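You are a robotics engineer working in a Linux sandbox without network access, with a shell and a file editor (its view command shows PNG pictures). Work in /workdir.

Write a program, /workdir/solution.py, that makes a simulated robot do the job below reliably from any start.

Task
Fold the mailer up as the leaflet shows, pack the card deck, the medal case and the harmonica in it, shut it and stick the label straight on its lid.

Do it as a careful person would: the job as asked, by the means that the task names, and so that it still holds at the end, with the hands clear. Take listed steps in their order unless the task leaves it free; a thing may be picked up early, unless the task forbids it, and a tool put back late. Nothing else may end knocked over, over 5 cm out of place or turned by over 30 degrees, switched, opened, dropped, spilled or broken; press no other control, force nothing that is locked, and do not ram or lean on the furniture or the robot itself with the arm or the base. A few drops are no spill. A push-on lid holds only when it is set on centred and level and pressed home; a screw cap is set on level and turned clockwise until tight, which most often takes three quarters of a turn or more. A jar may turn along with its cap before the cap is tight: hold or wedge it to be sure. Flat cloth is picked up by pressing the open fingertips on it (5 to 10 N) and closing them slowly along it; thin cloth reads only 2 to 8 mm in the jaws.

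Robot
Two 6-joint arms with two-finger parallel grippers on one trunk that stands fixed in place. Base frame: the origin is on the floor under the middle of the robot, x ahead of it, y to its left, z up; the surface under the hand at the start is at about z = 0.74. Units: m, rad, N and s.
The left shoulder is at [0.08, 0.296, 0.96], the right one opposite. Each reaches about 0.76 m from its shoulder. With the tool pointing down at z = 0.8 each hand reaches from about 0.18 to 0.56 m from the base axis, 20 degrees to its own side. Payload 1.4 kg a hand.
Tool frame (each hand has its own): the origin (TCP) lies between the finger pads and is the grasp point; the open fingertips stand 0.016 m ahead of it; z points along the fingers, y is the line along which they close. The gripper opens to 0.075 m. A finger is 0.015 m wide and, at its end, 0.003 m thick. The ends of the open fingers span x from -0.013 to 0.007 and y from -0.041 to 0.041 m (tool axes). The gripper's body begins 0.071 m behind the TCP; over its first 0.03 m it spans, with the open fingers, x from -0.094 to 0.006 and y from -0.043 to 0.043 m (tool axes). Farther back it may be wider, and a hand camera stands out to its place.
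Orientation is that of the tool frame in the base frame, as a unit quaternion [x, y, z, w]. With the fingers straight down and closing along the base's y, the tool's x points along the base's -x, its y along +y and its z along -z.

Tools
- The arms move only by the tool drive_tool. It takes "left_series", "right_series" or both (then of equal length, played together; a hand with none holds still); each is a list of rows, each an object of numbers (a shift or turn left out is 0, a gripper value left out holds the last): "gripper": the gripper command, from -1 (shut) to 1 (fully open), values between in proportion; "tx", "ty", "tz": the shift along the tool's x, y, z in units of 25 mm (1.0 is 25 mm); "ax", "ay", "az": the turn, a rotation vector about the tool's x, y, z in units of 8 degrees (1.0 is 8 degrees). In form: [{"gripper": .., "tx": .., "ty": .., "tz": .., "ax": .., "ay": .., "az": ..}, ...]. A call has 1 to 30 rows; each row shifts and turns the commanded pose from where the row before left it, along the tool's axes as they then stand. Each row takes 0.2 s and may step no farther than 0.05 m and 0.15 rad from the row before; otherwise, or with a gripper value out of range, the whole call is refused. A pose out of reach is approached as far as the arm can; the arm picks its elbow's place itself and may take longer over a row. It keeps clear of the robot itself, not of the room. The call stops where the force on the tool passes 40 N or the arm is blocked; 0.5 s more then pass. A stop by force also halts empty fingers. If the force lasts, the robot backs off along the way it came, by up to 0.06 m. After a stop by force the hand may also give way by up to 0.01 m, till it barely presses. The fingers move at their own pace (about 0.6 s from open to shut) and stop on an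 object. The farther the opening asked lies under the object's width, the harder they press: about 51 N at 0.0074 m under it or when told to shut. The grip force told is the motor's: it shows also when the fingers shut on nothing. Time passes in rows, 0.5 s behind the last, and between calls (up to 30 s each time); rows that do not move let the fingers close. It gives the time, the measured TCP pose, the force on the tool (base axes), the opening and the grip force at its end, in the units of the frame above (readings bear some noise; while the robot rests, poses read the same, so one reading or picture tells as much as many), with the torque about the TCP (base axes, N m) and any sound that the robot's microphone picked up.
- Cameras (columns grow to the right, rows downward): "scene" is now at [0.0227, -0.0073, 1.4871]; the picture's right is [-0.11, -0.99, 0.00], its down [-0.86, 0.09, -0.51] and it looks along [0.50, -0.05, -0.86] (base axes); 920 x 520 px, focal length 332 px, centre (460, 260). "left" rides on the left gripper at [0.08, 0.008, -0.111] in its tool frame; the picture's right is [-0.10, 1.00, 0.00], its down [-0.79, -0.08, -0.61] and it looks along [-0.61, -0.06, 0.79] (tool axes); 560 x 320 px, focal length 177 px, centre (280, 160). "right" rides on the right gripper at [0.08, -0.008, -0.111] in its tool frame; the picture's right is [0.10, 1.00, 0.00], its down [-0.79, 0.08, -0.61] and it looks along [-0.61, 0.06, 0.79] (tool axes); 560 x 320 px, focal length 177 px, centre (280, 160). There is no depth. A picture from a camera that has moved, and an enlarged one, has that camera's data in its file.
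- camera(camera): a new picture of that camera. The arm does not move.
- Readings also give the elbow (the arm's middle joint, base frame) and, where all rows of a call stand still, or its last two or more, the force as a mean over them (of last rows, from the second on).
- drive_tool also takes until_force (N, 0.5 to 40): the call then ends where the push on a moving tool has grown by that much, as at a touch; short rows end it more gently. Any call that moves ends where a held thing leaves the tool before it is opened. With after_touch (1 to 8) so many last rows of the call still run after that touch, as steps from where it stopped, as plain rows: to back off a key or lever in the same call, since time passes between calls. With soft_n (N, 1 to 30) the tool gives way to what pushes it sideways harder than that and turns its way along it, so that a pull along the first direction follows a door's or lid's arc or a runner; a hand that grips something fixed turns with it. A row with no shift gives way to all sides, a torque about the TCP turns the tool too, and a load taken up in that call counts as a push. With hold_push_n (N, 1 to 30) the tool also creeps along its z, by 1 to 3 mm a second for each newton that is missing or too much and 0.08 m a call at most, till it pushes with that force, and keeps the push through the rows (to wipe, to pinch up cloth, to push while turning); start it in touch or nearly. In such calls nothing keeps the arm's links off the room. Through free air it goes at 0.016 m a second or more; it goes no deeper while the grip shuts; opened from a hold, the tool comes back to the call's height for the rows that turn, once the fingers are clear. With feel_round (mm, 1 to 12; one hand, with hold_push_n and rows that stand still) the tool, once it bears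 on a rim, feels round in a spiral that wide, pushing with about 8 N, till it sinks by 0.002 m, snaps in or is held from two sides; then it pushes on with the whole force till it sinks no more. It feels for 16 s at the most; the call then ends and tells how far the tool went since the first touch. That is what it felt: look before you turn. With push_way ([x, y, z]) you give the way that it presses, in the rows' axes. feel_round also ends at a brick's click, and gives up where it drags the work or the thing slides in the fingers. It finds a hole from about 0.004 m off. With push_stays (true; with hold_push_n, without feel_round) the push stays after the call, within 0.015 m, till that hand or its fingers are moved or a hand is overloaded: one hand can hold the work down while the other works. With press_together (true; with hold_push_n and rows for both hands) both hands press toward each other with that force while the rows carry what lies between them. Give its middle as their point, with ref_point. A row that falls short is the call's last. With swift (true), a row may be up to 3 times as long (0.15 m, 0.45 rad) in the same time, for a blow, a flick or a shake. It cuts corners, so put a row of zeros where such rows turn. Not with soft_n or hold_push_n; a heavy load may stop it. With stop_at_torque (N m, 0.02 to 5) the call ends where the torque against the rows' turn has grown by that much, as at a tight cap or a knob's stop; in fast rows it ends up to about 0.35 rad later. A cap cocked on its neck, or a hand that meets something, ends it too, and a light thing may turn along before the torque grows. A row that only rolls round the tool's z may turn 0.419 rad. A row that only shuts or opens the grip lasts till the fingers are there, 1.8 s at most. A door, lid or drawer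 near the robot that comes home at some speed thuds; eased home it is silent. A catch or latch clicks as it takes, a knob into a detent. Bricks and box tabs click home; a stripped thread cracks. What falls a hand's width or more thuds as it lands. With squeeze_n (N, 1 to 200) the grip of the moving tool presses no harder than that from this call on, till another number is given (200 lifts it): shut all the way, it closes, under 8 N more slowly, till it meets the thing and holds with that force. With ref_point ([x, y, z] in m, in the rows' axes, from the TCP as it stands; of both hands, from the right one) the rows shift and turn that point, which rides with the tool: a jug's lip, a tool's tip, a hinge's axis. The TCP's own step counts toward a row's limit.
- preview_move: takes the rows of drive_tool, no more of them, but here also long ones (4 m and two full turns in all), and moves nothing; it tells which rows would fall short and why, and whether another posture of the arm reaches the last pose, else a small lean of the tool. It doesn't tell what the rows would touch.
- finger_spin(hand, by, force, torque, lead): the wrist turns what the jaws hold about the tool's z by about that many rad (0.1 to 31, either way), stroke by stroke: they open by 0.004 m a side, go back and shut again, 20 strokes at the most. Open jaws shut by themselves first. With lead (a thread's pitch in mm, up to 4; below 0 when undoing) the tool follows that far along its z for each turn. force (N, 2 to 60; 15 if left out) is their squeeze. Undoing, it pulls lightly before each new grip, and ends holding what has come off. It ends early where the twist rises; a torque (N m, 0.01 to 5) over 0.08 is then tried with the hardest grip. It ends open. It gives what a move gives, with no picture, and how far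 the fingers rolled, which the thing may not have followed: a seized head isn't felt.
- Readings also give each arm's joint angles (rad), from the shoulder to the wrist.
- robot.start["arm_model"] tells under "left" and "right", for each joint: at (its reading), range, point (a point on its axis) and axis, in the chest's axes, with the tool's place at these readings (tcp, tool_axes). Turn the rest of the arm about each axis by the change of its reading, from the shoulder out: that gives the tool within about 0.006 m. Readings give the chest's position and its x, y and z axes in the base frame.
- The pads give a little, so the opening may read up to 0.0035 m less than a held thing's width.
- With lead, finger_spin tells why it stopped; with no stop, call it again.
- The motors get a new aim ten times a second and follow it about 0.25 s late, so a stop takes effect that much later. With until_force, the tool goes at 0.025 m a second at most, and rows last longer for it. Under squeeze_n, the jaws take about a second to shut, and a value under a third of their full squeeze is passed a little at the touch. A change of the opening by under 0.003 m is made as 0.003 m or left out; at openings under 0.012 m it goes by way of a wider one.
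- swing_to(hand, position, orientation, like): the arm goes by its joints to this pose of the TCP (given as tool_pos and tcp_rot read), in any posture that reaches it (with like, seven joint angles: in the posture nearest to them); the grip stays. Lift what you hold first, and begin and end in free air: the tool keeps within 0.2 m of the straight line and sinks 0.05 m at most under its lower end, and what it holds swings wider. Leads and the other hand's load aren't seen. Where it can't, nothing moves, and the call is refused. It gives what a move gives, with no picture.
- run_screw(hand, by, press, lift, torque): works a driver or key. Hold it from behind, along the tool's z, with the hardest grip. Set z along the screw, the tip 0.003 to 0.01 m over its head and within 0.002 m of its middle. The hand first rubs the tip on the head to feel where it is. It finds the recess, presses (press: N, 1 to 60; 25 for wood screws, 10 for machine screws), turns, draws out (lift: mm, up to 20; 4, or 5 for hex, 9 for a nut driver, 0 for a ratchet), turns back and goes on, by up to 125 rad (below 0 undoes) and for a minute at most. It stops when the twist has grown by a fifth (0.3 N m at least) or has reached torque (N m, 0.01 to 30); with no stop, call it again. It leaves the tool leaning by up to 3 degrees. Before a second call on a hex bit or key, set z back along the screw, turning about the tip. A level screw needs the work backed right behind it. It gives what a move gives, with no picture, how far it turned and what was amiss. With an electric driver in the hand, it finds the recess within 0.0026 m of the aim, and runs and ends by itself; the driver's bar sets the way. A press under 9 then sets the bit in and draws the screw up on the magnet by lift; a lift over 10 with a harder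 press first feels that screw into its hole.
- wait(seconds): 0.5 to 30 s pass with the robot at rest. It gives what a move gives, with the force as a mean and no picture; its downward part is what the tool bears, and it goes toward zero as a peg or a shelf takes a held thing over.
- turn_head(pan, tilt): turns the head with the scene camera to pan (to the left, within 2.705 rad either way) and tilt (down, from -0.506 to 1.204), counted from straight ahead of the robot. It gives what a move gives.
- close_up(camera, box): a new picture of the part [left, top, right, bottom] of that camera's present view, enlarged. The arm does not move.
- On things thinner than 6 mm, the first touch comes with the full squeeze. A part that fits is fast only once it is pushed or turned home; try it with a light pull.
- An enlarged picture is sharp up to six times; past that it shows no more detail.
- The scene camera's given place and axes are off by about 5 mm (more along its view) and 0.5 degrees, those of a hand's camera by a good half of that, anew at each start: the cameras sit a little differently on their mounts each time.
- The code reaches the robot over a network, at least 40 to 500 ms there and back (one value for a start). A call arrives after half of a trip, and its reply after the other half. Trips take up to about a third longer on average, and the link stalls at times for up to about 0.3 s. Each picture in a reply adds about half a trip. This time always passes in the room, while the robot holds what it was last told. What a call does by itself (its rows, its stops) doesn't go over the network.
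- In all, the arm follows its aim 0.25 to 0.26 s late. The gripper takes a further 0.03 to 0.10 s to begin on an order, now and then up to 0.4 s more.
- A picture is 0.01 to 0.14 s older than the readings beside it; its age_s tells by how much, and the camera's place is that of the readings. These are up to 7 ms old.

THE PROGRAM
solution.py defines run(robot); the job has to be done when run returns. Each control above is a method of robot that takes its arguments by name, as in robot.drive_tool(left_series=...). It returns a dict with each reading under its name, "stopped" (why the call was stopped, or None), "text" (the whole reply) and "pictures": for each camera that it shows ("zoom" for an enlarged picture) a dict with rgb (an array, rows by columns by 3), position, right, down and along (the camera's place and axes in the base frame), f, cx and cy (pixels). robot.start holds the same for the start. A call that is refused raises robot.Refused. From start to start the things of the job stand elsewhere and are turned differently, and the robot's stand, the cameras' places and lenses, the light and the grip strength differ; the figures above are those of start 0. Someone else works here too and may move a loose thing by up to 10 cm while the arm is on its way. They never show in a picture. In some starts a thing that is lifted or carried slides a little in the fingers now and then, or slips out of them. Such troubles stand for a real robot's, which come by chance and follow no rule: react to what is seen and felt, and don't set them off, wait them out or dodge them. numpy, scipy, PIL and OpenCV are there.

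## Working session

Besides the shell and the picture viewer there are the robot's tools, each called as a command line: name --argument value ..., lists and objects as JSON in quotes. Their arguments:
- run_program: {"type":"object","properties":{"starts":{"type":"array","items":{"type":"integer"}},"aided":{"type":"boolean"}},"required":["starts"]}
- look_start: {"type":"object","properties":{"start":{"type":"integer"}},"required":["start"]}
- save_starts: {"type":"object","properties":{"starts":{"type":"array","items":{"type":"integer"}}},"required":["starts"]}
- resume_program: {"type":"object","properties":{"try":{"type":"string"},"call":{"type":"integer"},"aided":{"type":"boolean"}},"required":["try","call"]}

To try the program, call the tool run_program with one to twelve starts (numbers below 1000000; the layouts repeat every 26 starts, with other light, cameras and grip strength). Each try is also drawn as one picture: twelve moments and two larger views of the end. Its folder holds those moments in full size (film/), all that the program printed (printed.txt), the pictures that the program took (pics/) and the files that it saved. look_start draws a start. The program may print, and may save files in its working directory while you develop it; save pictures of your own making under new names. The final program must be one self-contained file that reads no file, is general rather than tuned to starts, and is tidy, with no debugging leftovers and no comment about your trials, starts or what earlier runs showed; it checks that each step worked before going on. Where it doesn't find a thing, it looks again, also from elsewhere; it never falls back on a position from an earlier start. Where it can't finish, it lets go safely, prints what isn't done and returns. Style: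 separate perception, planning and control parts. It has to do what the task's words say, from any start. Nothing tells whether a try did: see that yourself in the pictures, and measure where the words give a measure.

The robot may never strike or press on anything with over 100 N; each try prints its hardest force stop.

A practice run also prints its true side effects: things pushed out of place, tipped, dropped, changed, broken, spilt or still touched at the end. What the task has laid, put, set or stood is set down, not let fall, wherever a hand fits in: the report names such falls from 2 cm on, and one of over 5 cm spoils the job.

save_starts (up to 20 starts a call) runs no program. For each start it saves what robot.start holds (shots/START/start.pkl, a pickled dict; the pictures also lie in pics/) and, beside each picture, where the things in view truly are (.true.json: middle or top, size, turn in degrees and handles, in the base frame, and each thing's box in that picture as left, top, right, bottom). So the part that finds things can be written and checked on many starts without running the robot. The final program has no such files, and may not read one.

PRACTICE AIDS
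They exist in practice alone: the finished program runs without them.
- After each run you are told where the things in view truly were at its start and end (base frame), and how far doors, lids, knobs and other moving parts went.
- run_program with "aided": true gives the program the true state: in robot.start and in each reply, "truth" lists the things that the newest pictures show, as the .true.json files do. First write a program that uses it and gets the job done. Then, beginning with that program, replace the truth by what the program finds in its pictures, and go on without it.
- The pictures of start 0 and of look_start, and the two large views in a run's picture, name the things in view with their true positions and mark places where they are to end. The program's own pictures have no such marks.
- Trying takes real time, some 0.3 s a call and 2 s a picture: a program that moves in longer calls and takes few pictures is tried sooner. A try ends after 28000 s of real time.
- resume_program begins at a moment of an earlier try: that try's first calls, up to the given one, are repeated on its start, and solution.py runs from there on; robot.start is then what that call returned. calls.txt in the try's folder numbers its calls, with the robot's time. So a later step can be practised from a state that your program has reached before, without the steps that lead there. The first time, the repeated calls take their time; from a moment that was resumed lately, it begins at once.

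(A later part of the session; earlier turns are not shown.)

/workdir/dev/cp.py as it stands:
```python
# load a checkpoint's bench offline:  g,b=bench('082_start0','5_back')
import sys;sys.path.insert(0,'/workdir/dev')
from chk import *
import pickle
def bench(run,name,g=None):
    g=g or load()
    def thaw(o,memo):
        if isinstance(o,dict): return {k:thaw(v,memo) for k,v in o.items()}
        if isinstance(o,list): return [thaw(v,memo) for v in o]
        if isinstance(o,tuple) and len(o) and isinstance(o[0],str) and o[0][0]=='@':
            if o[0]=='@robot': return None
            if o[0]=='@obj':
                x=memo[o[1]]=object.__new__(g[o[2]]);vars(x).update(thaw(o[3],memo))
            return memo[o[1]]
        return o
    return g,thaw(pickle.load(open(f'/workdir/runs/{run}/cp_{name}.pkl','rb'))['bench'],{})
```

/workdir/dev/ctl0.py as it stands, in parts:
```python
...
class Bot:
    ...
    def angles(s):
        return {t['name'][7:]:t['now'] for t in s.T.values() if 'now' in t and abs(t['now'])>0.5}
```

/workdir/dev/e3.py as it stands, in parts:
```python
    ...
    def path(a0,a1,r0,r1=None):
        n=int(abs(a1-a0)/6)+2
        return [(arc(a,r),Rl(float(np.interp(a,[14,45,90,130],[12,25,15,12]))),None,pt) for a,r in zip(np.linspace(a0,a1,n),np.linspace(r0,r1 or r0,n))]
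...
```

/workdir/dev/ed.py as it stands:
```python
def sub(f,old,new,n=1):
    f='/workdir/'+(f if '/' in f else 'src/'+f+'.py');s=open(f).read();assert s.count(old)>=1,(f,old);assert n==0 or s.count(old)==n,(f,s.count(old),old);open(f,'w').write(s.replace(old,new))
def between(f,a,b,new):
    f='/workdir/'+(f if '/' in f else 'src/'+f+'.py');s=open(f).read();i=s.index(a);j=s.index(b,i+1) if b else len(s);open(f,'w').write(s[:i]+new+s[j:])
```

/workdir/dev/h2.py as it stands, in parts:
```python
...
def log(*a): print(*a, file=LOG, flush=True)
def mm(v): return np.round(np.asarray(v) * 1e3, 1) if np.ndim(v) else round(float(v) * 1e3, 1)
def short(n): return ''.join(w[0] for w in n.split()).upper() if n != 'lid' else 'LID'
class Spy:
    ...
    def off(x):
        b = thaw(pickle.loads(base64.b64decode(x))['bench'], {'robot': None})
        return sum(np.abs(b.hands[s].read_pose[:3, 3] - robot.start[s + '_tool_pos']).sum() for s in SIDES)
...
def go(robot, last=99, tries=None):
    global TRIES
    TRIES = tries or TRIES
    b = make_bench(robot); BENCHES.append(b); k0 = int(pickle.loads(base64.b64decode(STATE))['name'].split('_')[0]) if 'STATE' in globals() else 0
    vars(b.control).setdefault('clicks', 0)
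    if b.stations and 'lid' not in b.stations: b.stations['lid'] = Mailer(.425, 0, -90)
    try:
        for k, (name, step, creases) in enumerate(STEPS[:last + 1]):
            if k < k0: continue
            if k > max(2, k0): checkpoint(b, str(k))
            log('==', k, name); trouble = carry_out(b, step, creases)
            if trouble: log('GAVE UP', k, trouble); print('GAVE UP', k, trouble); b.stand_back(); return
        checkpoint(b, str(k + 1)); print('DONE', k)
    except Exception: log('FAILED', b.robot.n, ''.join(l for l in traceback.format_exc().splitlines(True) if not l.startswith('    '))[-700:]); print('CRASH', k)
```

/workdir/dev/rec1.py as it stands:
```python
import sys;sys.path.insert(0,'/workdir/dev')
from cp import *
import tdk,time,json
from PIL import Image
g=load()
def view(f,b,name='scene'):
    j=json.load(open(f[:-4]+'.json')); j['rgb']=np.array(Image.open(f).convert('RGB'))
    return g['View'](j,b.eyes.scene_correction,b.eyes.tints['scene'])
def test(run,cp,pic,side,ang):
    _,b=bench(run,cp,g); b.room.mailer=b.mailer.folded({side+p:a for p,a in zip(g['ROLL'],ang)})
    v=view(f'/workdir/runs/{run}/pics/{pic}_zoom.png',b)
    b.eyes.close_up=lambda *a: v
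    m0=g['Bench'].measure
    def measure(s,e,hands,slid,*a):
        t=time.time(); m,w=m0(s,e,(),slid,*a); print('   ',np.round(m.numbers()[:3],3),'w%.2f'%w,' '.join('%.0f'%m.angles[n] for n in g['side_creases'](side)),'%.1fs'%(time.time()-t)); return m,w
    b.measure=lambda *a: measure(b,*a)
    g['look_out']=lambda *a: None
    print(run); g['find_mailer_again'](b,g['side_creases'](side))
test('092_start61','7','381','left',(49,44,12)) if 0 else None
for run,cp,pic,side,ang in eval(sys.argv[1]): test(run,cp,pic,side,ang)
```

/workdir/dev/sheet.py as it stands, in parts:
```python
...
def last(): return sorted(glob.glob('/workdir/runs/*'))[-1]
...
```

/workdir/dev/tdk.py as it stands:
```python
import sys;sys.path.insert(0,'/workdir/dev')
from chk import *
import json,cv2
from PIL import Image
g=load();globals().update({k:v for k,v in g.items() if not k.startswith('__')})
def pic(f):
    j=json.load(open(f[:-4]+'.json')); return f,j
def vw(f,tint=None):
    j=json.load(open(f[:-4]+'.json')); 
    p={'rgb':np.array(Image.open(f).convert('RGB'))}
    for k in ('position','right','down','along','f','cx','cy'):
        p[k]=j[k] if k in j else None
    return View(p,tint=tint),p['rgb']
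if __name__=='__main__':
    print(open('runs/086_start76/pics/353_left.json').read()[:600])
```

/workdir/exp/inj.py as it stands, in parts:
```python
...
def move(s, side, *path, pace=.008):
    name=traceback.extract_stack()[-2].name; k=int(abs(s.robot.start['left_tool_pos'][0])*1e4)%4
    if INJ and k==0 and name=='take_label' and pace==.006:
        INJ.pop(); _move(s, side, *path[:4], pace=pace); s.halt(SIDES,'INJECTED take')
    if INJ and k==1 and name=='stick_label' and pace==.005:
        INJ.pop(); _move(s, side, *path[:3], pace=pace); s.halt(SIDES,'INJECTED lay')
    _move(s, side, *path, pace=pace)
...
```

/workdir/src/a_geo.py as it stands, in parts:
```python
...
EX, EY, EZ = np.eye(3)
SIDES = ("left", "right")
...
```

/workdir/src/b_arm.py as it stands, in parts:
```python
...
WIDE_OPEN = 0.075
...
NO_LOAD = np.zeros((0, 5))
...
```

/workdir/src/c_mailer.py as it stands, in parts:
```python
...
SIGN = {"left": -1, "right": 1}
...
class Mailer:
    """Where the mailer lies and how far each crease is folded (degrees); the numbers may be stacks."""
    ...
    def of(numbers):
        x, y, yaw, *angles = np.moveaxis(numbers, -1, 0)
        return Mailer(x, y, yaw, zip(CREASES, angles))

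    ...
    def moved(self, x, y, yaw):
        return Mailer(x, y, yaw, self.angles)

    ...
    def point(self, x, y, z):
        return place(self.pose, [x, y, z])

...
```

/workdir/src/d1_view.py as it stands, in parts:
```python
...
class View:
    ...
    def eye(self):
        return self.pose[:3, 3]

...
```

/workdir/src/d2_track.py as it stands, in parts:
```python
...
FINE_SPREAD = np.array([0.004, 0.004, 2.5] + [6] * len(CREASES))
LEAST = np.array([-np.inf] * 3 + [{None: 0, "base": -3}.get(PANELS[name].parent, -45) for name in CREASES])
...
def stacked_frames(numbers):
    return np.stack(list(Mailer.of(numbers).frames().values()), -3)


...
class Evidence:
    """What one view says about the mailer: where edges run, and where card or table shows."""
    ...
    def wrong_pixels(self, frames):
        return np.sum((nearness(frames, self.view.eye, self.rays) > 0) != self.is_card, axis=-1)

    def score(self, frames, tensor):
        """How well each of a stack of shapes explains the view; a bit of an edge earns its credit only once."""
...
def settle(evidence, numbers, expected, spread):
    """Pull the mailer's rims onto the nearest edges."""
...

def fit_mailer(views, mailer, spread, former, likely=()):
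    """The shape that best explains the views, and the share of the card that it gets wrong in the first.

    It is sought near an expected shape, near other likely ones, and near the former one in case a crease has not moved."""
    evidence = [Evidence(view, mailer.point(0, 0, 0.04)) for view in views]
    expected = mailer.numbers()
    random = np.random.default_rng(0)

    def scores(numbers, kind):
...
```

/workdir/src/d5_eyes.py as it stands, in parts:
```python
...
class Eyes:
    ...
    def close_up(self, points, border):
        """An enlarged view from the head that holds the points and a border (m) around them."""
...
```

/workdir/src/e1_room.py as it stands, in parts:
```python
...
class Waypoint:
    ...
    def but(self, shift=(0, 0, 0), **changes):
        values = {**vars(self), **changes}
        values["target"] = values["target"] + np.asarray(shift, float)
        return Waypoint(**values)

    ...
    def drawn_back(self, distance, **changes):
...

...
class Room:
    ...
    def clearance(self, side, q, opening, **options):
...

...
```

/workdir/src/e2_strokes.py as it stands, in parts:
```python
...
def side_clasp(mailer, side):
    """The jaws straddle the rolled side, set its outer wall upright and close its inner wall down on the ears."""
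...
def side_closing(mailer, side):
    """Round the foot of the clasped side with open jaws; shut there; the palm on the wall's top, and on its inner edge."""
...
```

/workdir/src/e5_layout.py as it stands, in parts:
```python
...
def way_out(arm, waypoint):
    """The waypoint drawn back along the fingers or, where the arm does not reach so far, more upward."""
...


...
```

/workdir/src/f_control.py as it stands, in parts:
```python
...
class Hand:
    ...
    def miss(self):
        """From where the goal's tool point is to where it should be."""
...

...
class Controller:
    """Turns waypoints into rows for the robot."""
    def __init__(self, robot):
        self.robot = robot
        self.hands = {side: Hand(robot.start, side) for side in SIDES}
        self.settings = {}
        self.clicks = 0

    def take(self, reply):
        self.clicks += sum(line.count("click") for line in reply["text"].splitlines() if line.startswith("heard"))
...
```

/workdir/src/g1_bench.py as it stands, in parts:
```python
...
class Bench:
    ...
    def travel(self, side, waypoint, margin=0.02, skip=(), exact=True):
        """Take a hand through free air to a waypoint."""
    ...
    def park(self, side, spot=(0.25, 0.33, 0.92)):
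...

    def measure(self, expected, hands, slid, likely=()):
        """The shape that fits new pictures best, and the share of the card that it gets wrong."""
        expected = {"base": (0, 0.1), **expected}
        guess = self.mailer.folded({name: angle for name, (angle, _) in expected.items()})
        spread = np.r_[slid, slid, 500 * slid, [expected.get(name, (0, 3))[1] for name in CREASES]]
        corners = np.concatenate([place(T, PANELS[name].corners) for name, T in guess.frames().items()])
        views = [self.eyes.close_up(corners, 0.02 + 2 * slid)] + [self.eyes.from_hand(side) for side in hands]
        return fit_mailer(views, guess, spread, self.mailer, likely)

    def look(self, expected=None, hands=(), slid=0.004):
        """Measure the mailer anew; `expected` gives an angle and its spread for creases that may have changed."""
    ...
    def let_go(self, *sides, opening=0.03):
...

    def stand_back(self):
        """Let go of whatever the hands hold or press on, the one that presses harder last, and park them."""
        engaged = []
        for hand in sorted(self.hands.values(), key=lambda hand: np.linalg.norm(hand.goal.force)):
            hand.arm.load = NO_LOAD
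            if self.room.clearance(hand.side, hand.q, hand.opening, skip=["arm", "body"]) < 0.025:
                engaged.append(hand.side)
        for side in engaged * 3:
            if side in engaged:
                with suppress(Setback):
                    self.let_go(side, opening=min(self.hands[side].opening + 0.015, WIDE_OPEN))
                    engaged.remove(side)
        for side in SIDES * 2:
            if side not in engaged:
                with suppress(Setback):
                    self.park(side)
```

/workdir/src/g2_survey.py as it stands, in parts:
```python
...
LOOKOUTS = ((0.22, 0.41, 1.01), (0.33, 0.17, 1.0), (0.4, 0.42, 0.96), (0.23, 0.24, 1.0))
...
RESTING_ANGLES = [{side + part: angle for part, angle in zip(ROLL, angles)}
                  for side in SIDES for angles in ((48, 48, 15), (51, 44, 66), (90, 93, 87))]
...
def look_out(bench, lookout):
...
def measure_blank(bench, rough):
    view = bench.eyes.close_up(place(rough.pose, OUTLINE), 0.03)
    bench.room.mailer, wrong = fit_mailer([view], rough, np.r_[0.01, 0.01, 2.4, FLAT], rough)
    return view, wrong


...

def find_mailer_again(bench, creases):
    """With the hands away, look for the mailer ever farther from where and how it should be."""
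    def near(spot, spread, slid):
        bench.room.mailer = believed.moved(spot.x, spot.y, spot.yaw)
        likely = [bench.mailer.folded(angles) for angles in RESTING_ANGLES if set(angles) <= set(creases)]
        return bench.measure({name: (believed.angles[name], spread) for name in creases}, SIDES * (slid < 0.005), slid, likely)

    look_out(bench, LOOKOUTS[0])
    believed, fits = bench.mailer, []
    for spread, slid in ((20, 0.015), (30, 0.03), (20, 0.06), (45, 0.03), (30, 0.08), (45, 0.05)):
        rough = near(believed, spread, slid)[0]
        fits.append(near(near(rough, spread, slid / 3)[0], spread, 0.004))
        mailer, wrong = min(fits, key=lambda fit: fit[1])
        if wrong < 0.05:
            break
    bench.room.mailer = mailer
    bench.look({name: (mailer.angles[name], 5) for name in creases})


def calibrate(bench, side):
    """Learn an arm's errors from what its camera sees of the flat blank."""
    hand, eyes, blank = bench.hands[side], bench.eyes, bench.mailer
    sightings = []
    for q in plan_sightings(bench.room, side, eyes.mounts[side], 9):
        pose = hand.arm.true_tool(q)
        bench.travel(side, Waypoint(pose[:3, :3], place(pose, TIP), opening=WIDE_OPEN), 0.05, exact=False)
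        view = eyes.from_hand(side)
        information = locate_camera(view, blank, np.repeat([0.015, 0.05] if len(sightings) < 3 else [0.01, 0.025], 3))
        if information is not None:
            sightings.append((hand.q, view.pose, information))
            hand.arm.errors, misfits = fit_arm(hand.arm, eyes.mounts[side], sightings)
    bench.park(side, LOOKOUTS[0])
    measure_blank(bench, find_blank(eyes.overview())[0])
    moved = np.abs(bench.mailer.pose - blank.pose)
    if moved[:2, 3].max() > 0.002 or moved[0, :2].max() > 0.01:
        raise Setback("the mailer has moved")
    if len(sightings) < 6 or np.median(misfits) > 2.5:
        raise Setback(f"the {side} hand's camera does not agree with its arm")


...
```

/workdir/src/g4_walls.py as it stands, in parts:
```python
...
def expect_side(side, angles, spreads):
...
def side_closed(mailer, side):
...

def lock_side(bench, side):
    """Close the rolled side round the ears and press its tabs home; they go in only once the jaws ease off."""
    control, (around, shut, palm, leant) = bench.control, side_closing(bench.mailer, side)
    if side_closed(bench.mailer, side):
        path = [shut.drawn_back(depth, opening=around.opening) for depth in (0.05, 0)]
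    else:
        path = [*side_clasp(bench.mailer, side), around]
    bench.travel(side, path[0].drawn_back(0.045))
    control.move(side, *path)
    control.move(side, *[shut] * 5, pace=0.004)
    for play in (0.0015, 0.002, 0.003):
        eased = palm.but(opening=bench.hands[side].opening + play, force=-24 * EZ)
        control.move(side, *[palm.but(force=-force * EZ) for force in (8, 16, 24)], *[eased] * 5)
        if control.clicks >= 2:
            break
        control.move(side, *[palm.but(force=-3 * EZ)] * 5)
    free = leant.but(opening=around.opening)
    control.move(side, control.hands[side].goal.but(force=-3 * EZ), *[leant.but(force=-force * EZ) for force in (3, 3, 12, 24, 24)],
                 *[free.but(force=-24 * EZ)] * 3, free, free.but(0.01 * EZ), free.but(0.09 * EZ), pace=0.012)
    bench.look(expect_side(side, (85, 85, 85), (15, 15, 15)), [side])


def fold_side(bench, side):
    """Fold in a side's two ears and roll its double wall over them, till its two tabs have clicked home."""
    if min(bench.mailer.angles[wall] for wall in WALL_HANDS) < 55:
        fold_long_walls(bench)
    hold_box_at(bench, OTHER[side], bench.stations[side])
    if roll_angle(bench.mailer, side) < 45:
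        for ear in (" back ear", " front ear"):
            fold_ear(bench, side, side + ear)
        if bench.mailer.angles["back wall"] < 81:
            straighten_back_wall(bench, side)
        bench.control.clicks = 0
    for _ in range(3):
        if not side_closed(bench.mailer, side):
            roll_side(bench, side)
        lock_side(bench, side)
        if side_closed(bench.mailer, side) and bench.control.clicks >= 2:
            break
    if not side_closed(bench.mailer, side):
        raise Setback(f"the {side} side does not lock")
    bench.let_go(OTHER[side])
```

```bash
cd /workdir; python3 - <<'E'
import sys; sys.path.insert(0,'dev')
from ed import *
between('d2_track','def fit_mailer',None,'''def search(evidence, expected, spread, former):
    """The best score and shape near an expected shape, or near the former one in case a crease has not moved."""
    random = np.random.default_rng(0)

    def scores(numbers, kind):
        batches = np.array_split(stacked_frames(numbers), len(numbers) // 24 + 1)
        merit = np.concatenate([sum(e.score(frames, getattr(e, kind)) for e in evidence) for frames in batches])
        return merit - 1.5 * np.sum(np.log1p(((numbers - expected) / spread) ** 2), axis=-1)

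    def distinct(pool, count):
        kept = []
        for numbers in pool:
            if len(kept) < count and all(np.any(np.abs(numbers - other) > FINE_SPREAD) for other in kept):
                kept.append(numbers)
        return np.array(kept)

    loose = spread > FINE_SPREAD
    best = np.r_[[expected, former], np.where(np.eye(len(spread), dtype=bool)[loose], former, expected)]
    for turn in range(6 if loose.any() else 0):
        parents = best[(len(best) * random.random(40 + 20 * loose.sum()) ** 2).astype(int)]
        fresh = expected + spread * random.normal(size=parents.shape)
        nudged = parents + spread * random.normal(size=parents.shape) * 0.6 ** turn / 2
        redraw = random.random(parents.shape) < (1.3 / loose.sum() if turn else 1)
        pool = np.maximum(np.r_[best, np.where(loose, np.where(redraw, fresh, nudged), parents)], LEAST)
        best = distinct(pool[np.argsort(-scores(pool, "soft"))], 8)
    fits = np.array([settle(evidence, numbers, expected, spread) for numbers in distinct([expected, former, *best], 8)])
    merits = scores(fits, "sharp")
    return merits.max(), fits[np.argmax(merits)]


def fit_mailer(views, guesses, spread, former):
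    """The shape near one of some guesses that best explains the views, and the share of the card that it gets wrong in the first."""
    evidence = [Evidence(view, former.point(0, 0, 0.04)) for view in views]
    _, numbers = max((search(evidence, guess.numbers(), spread, former.numbers()) for guess in guesses), key=lambda fit: fit[0])
    return Mailer.of(numbers), evidence[0].wrong_pixels(stacked_frames(numbers)) / max(1, evidence[0].is_card.sum())
''')
sub('g1_bench','''fit_mailer(views, guess, spread, self.mailer, likely)''','''fit_mailer(views, [guess, *map(guess.folded, alternatives)], spread, self.mailer)''')
sub('g1_bench','slid, likely=()):','slid, alternatives=()):')
sub('g2_survey','fit_mailer([view], rough,','fit_mailer([view], [rough],')
between('g2_survey','def find_mailer_again','def calibrate','''def find_mailer_again(bench, creases):
    """With the hands away, look for the mailer ever farther from where it should be, and from the shapes that it rests in."""
    def near(spot, spread, slid, *alternatives):
        bench.room.mailer = believed.moved(spot.x, spot.y, spot.yaw)
        return bench.measure({name: (believed.angles[name], spread) for name in creases}, (), slid, alternatives)

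    look_out(bench, LOOKOUTS[0])
    believed, fits = bench.mailer, []
    resting = [angles for angles in RESTING_ANGLES if set(angles) <= set(creases)]
    for spread, slid in ((8, 0.015), (8, 0.04), (8, 0.08), (20, 0.03), (20, 0.06), (45, 0.03), (30, 0.08), (45, 0.05)):
        rough, _ = near(believed, spread, slid, *resting[-1:])
        rough, _ = near(rough, spread, slid / 3, *resting[-1:])
        fits.append(near(rough, spread, 0.004, *resting))
        mailer, wrong = min(fits, key=lambda fit: fit[1])
        if wrong < 0.06:
            break
    bench.room.mailer = mailer
    bench.look({name: (mailer.angles[name], 6) for name in creases})


''')
E
python3 dev/rec1.py "[('092_start61','7_roll','381','left',(49,44,12)),('092_start63','7_roll','352','left',(49,44,12)),('092_start65','7_roll','374','left',(49,44,12)),('092_start66','7_roll','391','left',(49,44,12)),('092_start76','7_roll','387','left',(49,44,12)),('092_start73','6_roll','278','right',(48,54,9))]"; grep -A12 "STOP 328" runs/092_start76/log.txt | grep LOOK | head -2
```

```text
092_start61
    [  0.42  -0.   -90.38] w0.02 90 88 82 94 89 93 87 2.8s
    [  0.42  -0.   -90.37] w0.02 89 88 82 95 89 93 87 2.6s
    [  0.42  -0.   -90.38] w0.02 90 88 80 94 89 93 86 4.3s
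    [  0.42  -0.   -90.33] w0.02 90 88 81 94 89 93 87 0.1s
092_start63
    [  0.41   0.   -90.46] w0.03 89 88 96 104 89 93 87 2.8s
    [  0.41   0.   -90.39] w0.03 90 87 99 103 89 91 85 2.6s
    [  0.41   0.   -90.47] w0.03 89 88 96 103 89 93 87 4.4s
    [  0.41   0.   -90.46] w0.03 90 87 97 105 89 93 87 0.1s
092_start65
    [  0.42   0.   -90.3 ] w0.07 89 88 100 82 89 93 87 2.8s
    [  0.42   0.   -90.28] w0.07 89 88 99 82 89 93 87 2.6s
    [  0.42   0.   -90.28] w0.07 90 88 101 82 89 93 86 4.3s
    [  0.42   0.   -90.31] w0.07 90 88 100 82 89 93 86 2.6s
    [  0.42   0.   -90.29] w0.07 90 88 99 81 89 91 85 3.0s
    [  0.42   0.   -90.33] w0.07 89 88 101 82 89 93 87 4.3s
    [  0.42   0.   -90.3 ] w0.07 89 88 100 82 89 93 86 2.8s
    [  0.42   0.   -90.31] w0.07 89 88 100 82 89 93 86 2.7s
    [  0.42   0.   -90.28] w0.07 89 88 100 82 89 95 89 4.3s
    [  0.42   0.   -90.32] w0.07 89 88 99 83 89 93 86 2.7s
    [  0.42   0.   -90.29] w0.07 90 88 101 83 89 90 80 2.6s
    [  0.42   0.   -90.34] w0.07 89 88 100 83 89 92 87 4.0s
    [  0.42   0.   -90.31] w0.07 89 88 99 82 89 93 87 2.5s
    [  0.42   0.   -90.32] w0.07 90 88 101 82 89 92 87 2.5s
    [  0.42   0.   -90.26] w0.07 89 88 100 82 89 91 85 4.0s
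    [  0.42   0.   -90.31] w0.07 90 88 100 83 89 94 86 2.7s
    [  0.42   0.   -90.36] w0.07 90 88 100 82 89 93 86 2.5s
    [  0.42   0.   -90.28] w0.07 89 88 100 81 89 90 89 3.9s
    [  0.42   0.   -90.35] w0.07 89 88 98 83 89 93 86 2.5s
    [  0.42   0.   -90.34] w0.07 89 88 101 82 89 92 87 2.4s
    [  0.42   0.   -90.26] w0.07 89 88 100 82 89 91 88 4.1s
    [  0.42   0.   -90.33] w0.07 89 88 99 82 89 91 88 2.6s
    [  0.42   0.   -90.31] w0.07 89 88 100 81 89 93 86 2.6s
    [  0.42   0.   -90.35] w0.07 90 88 100 82 89 96 83 4.0s
    [  0.42   0.   -90.3 ] w0.07 90 88 101 83 89 93 86 0.1s
092_start66
    [  0.42   0.   -90.22] w0.01 89 88 79 80 89 93 87 2.6s
    [  0.42   0.   -90.22] w0.01 89 88 80 82 89 93 86 2.3s
    [  0.42   0.   -90.21] w0.01 89 88 80 82 89 93 86 4.0s
    [  0.42   0.   -90.19] w0.01 89 88 80 82 89 93 86 0.1s
092_start76
    [  0.42   0.   -90.57] w0.03 90 87 94 79 89 93 87 2.6s
    [  0.42   0.   -90.6 ] w0.03 90 86 97 81 89 93 87 2.5s
    [  0.42   0.   -90.61] w0.03 90 87 98 79 89 93 87 4.1s
    [  0.42   0.   -90.64] w0.03 90 87 98 82 89 93 86 0.1s
092_start73
    [  0.37  -0.04 -94.16] w0.51 81 84 182 85 37 51 7 3.0s
    [  0.37  -0.05 -94.56] w0.41 82 79 181 85 29 42 -2 2.8s
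    [  0.37  -0.06 -94.53] w0.38 82 80 180 85 34 42 -2 4.5s
    [  0.36  -0.11 -95.08] w0.09 83 80 180 85 47 54 9 3.0s
    [  0.36  -0.11 -95.1 ] w0.07 83 80 179 86 50 75 30 2.7s
    [  0.36  -0.11 -95.1 ] w0.07 83 80 179 86 50 45 66 4.2s
    [  0.36  -0.11 -95.06] w0.09 83 80 180 95 47 54 9 3.0s
    [  0.36  -0.11 -95.08] w0.07 83 80 179 87 47 54 9 2.7s
    [  0.36  -0.11 -95.12] w0.07 83 80 179 85 50 45 66 4.0s
    [  0.36  -0.11 -95.1 ] w0.09 83 80 178 87 47 56 7 2.9s
    [  0.36  -0.11 -95.08] w0.07 83 80 179 88 49 69 40 2.5s
    [  0.36  -0.11 -95.2 ] w0.04 41 80 180 85 49 43 69 4.0s
    [  0.36  -0.11 -95.27] w0.04 41 80 180 85 50 43 68 0.0s
  LOOK 340 0.423 0.000 -90.7 e+2,-3,+0.3 w0.01 FW=90 BW=86 LFE=81(90) LBE=81 LLW=3(-0) LOW=89(90) LWT=16(69) LIW=3 RFE=85(90) RWT=86(94)
  LOOK 341 0.423 0.001 -90.8 e+2,-2,+0.2 w0.01 FW=90 BW=86 LFE=81(90) LBE=81 LOW=89(90) LWT=9(69) LIW=0 RFE=85(90) RWT=86(94)
```

```bash
cd /workdir; python3 - <<'E'
import sys; sys.path.insert(0,'dev')
from ed import *
sub('g2_survey','if wrong < 0.06:','if wrong < 0.1:')
between('g1_bench','    def stand_back',None,'''    def engaged(self, side, gap):
        hand = self.hands[side]
        return self.room.clearance(side, hand.q, hand.opening, skip=["arm", "body"]) < gap

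    def draw_out(self, side):
        """Open a hand and take it out of the card."""
        hand = self.hands[side]
        self.let_go(side, opening=min(hand.opening + 0.015, WIDE_OPEN))
        for _ in range(2):
            if self.engaged(side, 0.008):
                self.control.move(side, way_out(hand.arm, hand.goal), pace=0.012)

    def stand_back(self):
        """Let go of whatever the hands hold or press on, the one that has held still last, and park them."""
        for hand in self.hands.values():
            hand.arm.load = NO_LOAD
        engaged = [side for side in sorted(SIDES, key=lambda side: side not in self.control.working) if self.engaged(side, 0.025)]
        for side in engaged * 3:
            if side in engaged:
                with suppress(Setback):
                    self.draw_out(side)
                    engaged.remove(side)
        for side in SIDES * 2:
            if side not in engaged:
                with suppress(Setback):
                    self.park(side)
''')
sub('f_control','''        self.clicks = 0

''','''        self.working = []
        self.clicks = 0

''')
sub('f_control','''        self.settings = {}
        if reply''','''        self.settings, self.working = {}, list(rows)
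        if reply''')
between('g4_walls','def lock_side','def fold_side','''def lock_side(bench, side):
    """Close the rolled side round the ears and press its tabs home; they go in only once the jaws ease off."""
    control, (around, shut, palm, leant) = bench.control, side_closing(bench.mailer, side)
    if side_closed(bench.mailer, side):
        path = [shut.drawn_back(depth, opening=around.opening) for depth in (0.05, 0)]
    else:
        path = [*side_clasp(bench.mailer, side), around]
    bench.travel(side, path[0].drawn_back(0.045))
    control.move(side, *path)
    for play in (0.0015, 0.002, 0.003):
        control.move(side, *[shut] * 5, pace=0.004)
        eased = palm.but(opening=bench.hands[side].opening + play)
        control.move(side, *[eased.but(force=-force * EZ) for force in (4, 4, 4, 4, 4, 4, 24, 24, 24)])
        if control.clicks >= 2:
            break
        control.move(side, eased)
    free = leant.but(opening=around.opening)
    control.move(side, eased.but(force=-3 * EZ), *[leant.but(force=-force * EZ) for force in (3, 3, 12, 24, 24)],
                 *[free.but(force=-24 * EZ)] * 3, free, free.but(0.01 * EZ), free.but(0.09 * EZ), pace=0.012)
    bench.look(expect_side(side, (85, 85, 85), (15, 15, 15)), [side])


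''')
sub('dev/h2.py',"vars(b.control).setdefault('clicks', 0)","vars(b.control).setdefault('clicks', 0); vars(b.control).setdefault('working', [])")
E
grep -n "stand_back()" src/*.py | wc -l; cat > exp/lk2.py <<'E'
def TT(b, side, tag):
    b.eyes.close_up(b.mailer.point(.06*SIGN[side], 0, .05), .11); got=b.robot.fresh
    h=b.hands[side]
    log('   PROBE',b.robot.n,tag,' '.join('%s=%.1f'%(short(n),b.robot.T['mailer '+n]['now']) for n in ('back wall','front wall',side+' back ear',side+' front ear',side+' outer wall',side+' wall top',side+' inner wall') if 'mailer '+n in got),'miss',mm(h.miss()),'w',mm(h.opening),'clicks',b.control.clicks,'F',np.round(b.robot.last[side+'_contact_force']))
_mv=Controller.move
def mv(s, side, *path, pace=.008):
    _mv(s, side, *path, pace=pace)
    if traceback.extract_stack()[-2].name=='lock_side': TT(BENCHES[-1], side, 'lock')
Controller.move=mv
def run(robot): VERBOSE[0] = 1; go(robot, 7)
E
ls runs/092_start73/*.pkl; grep CHECKP runs/092_start73/log.txt; dev/mk dbg+lk2 92_73:6
```

```text
9
runs/092_start73/cp_3.pkl
runs/092_start73/cp_4.pkl
runs/092_start73/cp_5.pkl
runs/092_start73/cp_5_back.pkl
runs/092_start73/cp_5_fron.pkl
runs/092_start73/cp_6.pkl
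runs/092_start73/cp_6_roll.pkl
CHECKPOINT 3 48 pics 24 t 95 cpu 11
CHECKPOINT 4 53 pics 29 t 95 cpu 20
CHECKPOINT 5 83 pics 35 t 178 cpu 25
CHECKPOINT 5_fron 122 pics 41 t 273 cpu 32
CHECKPOINT 5_back 135 pics 43 t 324 cpu 36
CHECKPOINT 6 149 pics 45 t 383 cpu 39
CHECKPOINT 6_roll 193 pics 54 t 502 cpu 47
CHECKPOINT 5_fron 242 pics 68 t 599 cpu 60
CHECKPOINT 5_fron 257 pics 73 t 638 cpu 67
CHECKPOINT 6_roll 280 pics 80 t 702 cpu 87
CHECKPOINT 6_roll 310 pics 87 t 762 cpu 93
resume runs/092_start73 call 149
```

```bash
cd /workdir; python3 - <<'E'
import sys; sys.path.insert(0,'dev')
from ed import *
sub('g1_bench','''        for _ in range(2):
            if self.engaged(side, 0.008):
                self.control.move(side, way_out(hand.arm, hand.goal), pace=0.012)
''','''        with suppress(Setback):
            for _ in range(2):
                if self.engaged(side, 0.008):
                    self.control.move(side, way_out(hand.arm, hand.goal), pace=0.012)
''')
E
dev/mk dbg+lk2 92_73:6
```

```text
resume runs/092_start73 call 149
```

resume_program --try "092_start73" --call 149 --aided true

```text
start 73: the program ran to its end; ended at 787 s after 166 calls; force stops 0; side effects: none; picture: runs/093_start73/film.png
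truly, at the start (base frame, m): mailer middle [0.46, 0.095, 0.741], turned -49.0 degrees; card deck middle [0.373, 0.538, 0.748], turned -80.0 degrees; mailer inside top [0.464, 0.098, 0.743], turned -49.0 degrees; medal case middle [0.519, 0.434, 0.748], turned 175.0 degrees; harmonica middle [0.351, -0.31, 0.748], turned -46.0 degrees; label middle [0.622, -0.178, 0.815], turned -99.0 degrees; mailer left inner wall middle [0.32, 0.257, 0.741], turned to 0.0 degrees (shut 90.0, open 0.0); mailer left wall top middle [0.345, 0.227, 0.741], turned to 0.0 degrees (shut 90.0, open 0.0); mailer left outer wall middle [0.372, 0.197, 0.741], turned to -0.0 degrees (shut 90.0, open 0.0); mailer left front ear middle [0.31, 0.125, 0.741], turned to -0.0 degrees (shut 90.0, open 0.0); mailer left back ear middle [0.452, 0.249, 0.741], turned to 0.0 degrees (shut 90.0, open 0.0); mailer left lid wing middle [0.528, 0.306, 0.741], turned to 0.0 degrees (shut 90.0, open 0.0); mailer front wall middle [0.389, 0.033, 0.741], turned to 0.0 degrees (shut 90.0, open 0.0); mailer back wall middle [0.533, 0.158, 0.741], turned to -0.0 degrees (shut 90.0, open 0.0); mailer lid middle [0.603, 0.22, 0.741], turned to -0.0 degrees (shut 90.0, open 0.0); mailer right front ear middle [0.469, -0.058, 0.741], turned to -0.0 degrees (shut 90.0, open 0.0)
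truly, at the end (base frame, m): mailer middle [0.413, 0.001, 0.742], turned -89.0 degrees; card deck middle [0.373, 0.538, 0.748], turned -80.0 degrees; mailer inside top [0.417, 0.001, 0.743], turned -89.0 degrees; medal case middle [0.519, 0.434, 0.748], turned 175.0 degrees; harmonica middle [0.351, -0.31, 0.748], turned -46.0 degrees; label middle [0.622, -0.178, 0.815], turned -99.0 degrees; mailer left wall top middle [0.412, 0.096, 0.814], turned to 94.8 degrees (shut 90.0, open 0.0); mailer left lid wing middle [0.473, 0.116, 0.872], turned to -0.3 degrees (shut 90.0, open 0.0); mailer right wall top middle [0.414, -0.094, 0.814], turned to 93.6 degrees (shut 90.0, open 0.0); mailer left outer wall middle [0.412, 0.099, 0.778], turned to 89.6 degrees (shut 90.0, open 0.0); mailer left inner wall middle [0.412, 0.092, 0.778], turned to 84.6 degrees (shut 90.0, open 0.0); mailer left back ear middle [0.445, 0.096, 0.777], turned to 89.5 degrees (shut 90.0, open 0.0); mailer right outer wall middle [0.414, -0.098, 0.778], turned to 89.6 degrees (shut 90.0, open 0.0); mailer right inner wall middle [0.414, -0.091, 0.778], turned to 85.8 degrees (shut 90.0, open 0.0); mailer left front ear middle [0.379, 0.096, 0.777], turned to 89.5 degrees (shut 90.0, open 0.0); mailer lid middle [0.474, 0.001, 0.872], turned to -0.6 degrees (shut 90.0, open 0.0)
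truly, parts that move: mailer left inner wall turns from 90 (shut) to 0 (open) degrees: 0 at the start, -0.1 to 104.6 on the way, 84.6 at the end; mailer left wall top turns from 90 (shut) to 0 (open) degrees: 0 at the start, 0 to 99.4 on the way, 94.8 at the end; mailer left outer wall turns from 90 (shut) to 0 (open) degrees: -0 at the start, -0 to 90.3 on the way, 89.6 at the end; mailer left front ear turns from 90 (shut) to 0 (open) degrees: -0 at the start, -6.8 to 146.7 on the way, 89.5 at the end; mailer left back ear turns from 90 (shut) to 0 (open) degrees: 0 at the start, -12.7 to 138.6 on the way, 89.5 at the end; mailer left lid wing turns from 90 (shut) to 0 (open) degrees: 0 at the start, -0.3 to 4.3 on the way, -0.3 at the end; mailer front wall turns from 90 (shut) to 0 (open) degrees: 0 at the start, 0 to 138.3 on the way, 88.9 at the end; mailer back wall turns from 90 (shut) to 0 (open) degrees: -0 at the start, -0 to 142.2 on the way, 88.3 at the end
DONE 7
```

```bash
cd /workdir; grep -E "PROBE|TEXT|SETBACK|==|LOOK" runs/093_start73/log.txt | cut -c1-200
```

```text
== 6 fold the right side
  LOOK 152 0.423 0.051 -42.1 e+10,+0,-1.1 w0.04 FW=82 BW=82(82)
  LOOK 162 0.408 -0.001 -99.6 e+10,-0,-0.6 w0.05 FW=83 BW=81
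  LOOK 168 0.408 -0.001 -100.3 e+10,+0,-1.3 w0.04 FW=88(88)
  LOOK 176 0.409 -0.001 -100.1 e+11,-0,-1.1 w0.03 BW=76(75) RBE=83(81)
  LOOK 183 0.408 -0.001 -100.1 e+10,-1,-1.1 w0.03 BW=75(75) RFE=87(85)
  LOOK 193 0.408 -0.000 -100.2 e+10,+1,-1.2 w0.07 BW=80(80) RBE=85(81)
  LOOK 201 0.408 -0.001 -100.2 e+10,-1,-1.2 w0.03 ROW=1 RWT=1(0) RIW=2(1)
  LOOK 209 0.408 -0.001 -100.1 e+10,-1,-1.1 w0.03 ROW=6 RWT=2(1) RIW=2(-0)
  LOOK 218 0.409 -0.001 -99.9 e+10,-1,-0.9 w0.03 ROW=48 RWT=51 RIW=13(25)
   PROBE 223 lock BW=78.7 FW=87.9 RBE=90.4 RFE=89.5 ROW=89.5 RWT=55.1 RIW=98.1 miss [-2.7 -4.  -6.3] w 36.0 clicks 0 F [-3. -1.  3.]
   PROBE 225 lock BW=79.7 FW=87.9 RBE=90.0 RFE=89.9 ROW=90.3 RWT=57.6 RIW=121.9 miss [-3.1 -2.7 -4.9] w 8.4 clicks 0 F [0. 1. 1.]
   PROBE 227 lock BW=81.2 FW=87.9 RBE=90.0 RFE=90.0 ROW=90.3 RWT=58.3 RIW=120.0 miss [ 2.1 -0.1 -0.5] w 9.9 clicks 0 F [-2.  0. 24.]
   PROBE 229 lock BW=81.7 FW=87.9 RBE=90.0 RFE=90.0 ROW=90.3 RWT=60.7 RIW=118.5 miss [-2.2 -2.6 -3.7] w 9.6 clicks 0 F [-2. -1.  2.]
   PROBE 231 lock BW=81.8 FW=87.9 RBE=89.9 RFE=89.9 ROW=90.3 RWT=60.9 RIW=118.8 miss [-3.6 -2.1 -1.8] w 8.4 clicks 0 F [-1.  1. -2.]
   PROBE 233 lock BW=82.8 FW=87.9 RBE=89.9 RFE=89.9 ROW=90.3 RWT=75.9 RIW=103.4 miss [1.4 1.  1. ] w 10.7 clicks 0 F [-1. -0. 24.]
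   TEXT 234 heard: click, click
   PROBE 235 lock BW=87.8 FW=88.0 RBE=89.5 RFE=89.5 ROW=89.7 RWT=79.6 RIW=99.7 miss [-0.9 -3.8 -2.4] w 10.4 clicks 2 F [1. 2. 0.]
   PROBE 237 lock BW=87.8 FW=88.0 RBE=89.5 RFE=89.5 ROW=89.7 RWT=79.8 RIW=100.6 miss [-4.  -2.1  0.5] w 8.4 clicks 2 F [0. 3. 0.]
   PROBE 239 lock BW=87.8 FW=88.0 RBE=89.5 RFE=89.5 ROW=89.8 RWT=89.9 RIW=90.5 miss [2.1 0.9 2.2] w 11.6 clicks 2 F [-1.  1. 22.]
   PROBE 242 lock FW=88.1 RBE=89.5 RFE=89.5 ROW=89.7 RWT=94.8 RIW=85.5 miss [ 0.2  0.7 -1.4] w 36.5 clicks 2 F [ 1.  2. -2.]
  LOOK 244 0.409 -0.000 -99.9 e+10,-0,-0.9 w0.02 LID=3(0) RBE=85(90) ROW=91(90) RWT=86(95) RIW=85(86)
== 7 fold the left side
  LOOK 253 0.408 -0.001 -99.8 e+9,-2,-0.8 w0.03 FW=89 BW=87 RBE=85(90) RWT=89(94)
  LOOK 259 0.422 -0.000 -90.1 e+10,-1,-1.1 w0.03 FW=88(89) RBE=85(90) RWT=89(94)
  LOOK 267 0.423 0.001 -90.4 e+11,-0,-1.4 w0.03 BW=89 LBE=83(82) RWT=89(94)
  LOOK 274 0.422 0.000 -90.3 e+10,-1,-1.3 w0.03 BW=88 LFE=88(87) RBE=85(90) RWT=89(94)
  LOOK 282 0.422 0.000 -90.2 e+10,-1,-1.2 w0.02 LOW=0 LWT=0(1) LIW=0(0) RBE=85(90) RWT=89(94)
  LOOK 290 0.422 0.000 -90.2 e+10,-1,-1.2 w0.03 LOW=4 LWT=3(5) LIW=3(-0) RBE=85(90) RWT=89(94)
  LOOK 299 0.422 0.000 -90.1 e+10,-1,-1.1 w0.03 LOW=49 LWT=46 LIW=11 RBE=85(90) RWT=89(94)
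   PROBE 304 lock FW=88.7 LBE=89.7 LFE=89.7 LOW=90.2 LWT=99.4 LIW=54.4 miss [-1.3  1.8 -4.7] w 34.5 clicks 0 F [-2.  0.  2.]
   PROBE 306 lock FW=88.5 LBE=89.5 LFE=89.5 LOW=89.8 LWT=75.7 LIW=104.6 miss [-2.2  1.3 -6.2] w 8.7 clicks 0 F [ 2. -2.  3.]
   TEXT 307 heard: click, click
   PROBE 308 lock FW=88.6 LBE=90.0 LFE=90.0 LOW=90.3 LWT=89.6 LIW=90.7 miss [ 5.7 -1.7  2.2] w 11.0 clicks 2 F [-3.  1. 26.]
   PROBE 311 lock FW=88.7 LBE=89.5 LOW=89.6 LWT=94.8 LIW=84.6 miss [ 0.9 -0.3  1.9] w 36.5 clicks 2 F [ 1.  0. -2.]
  LOOK 313 0.423 0.001 -90.5 e+10,+0,-0.5 w0.01 LBE=84(90) LLW=3(-0) LOW=90(90) LWT=94(95) LIW=93(85) RWT=89(94)
```

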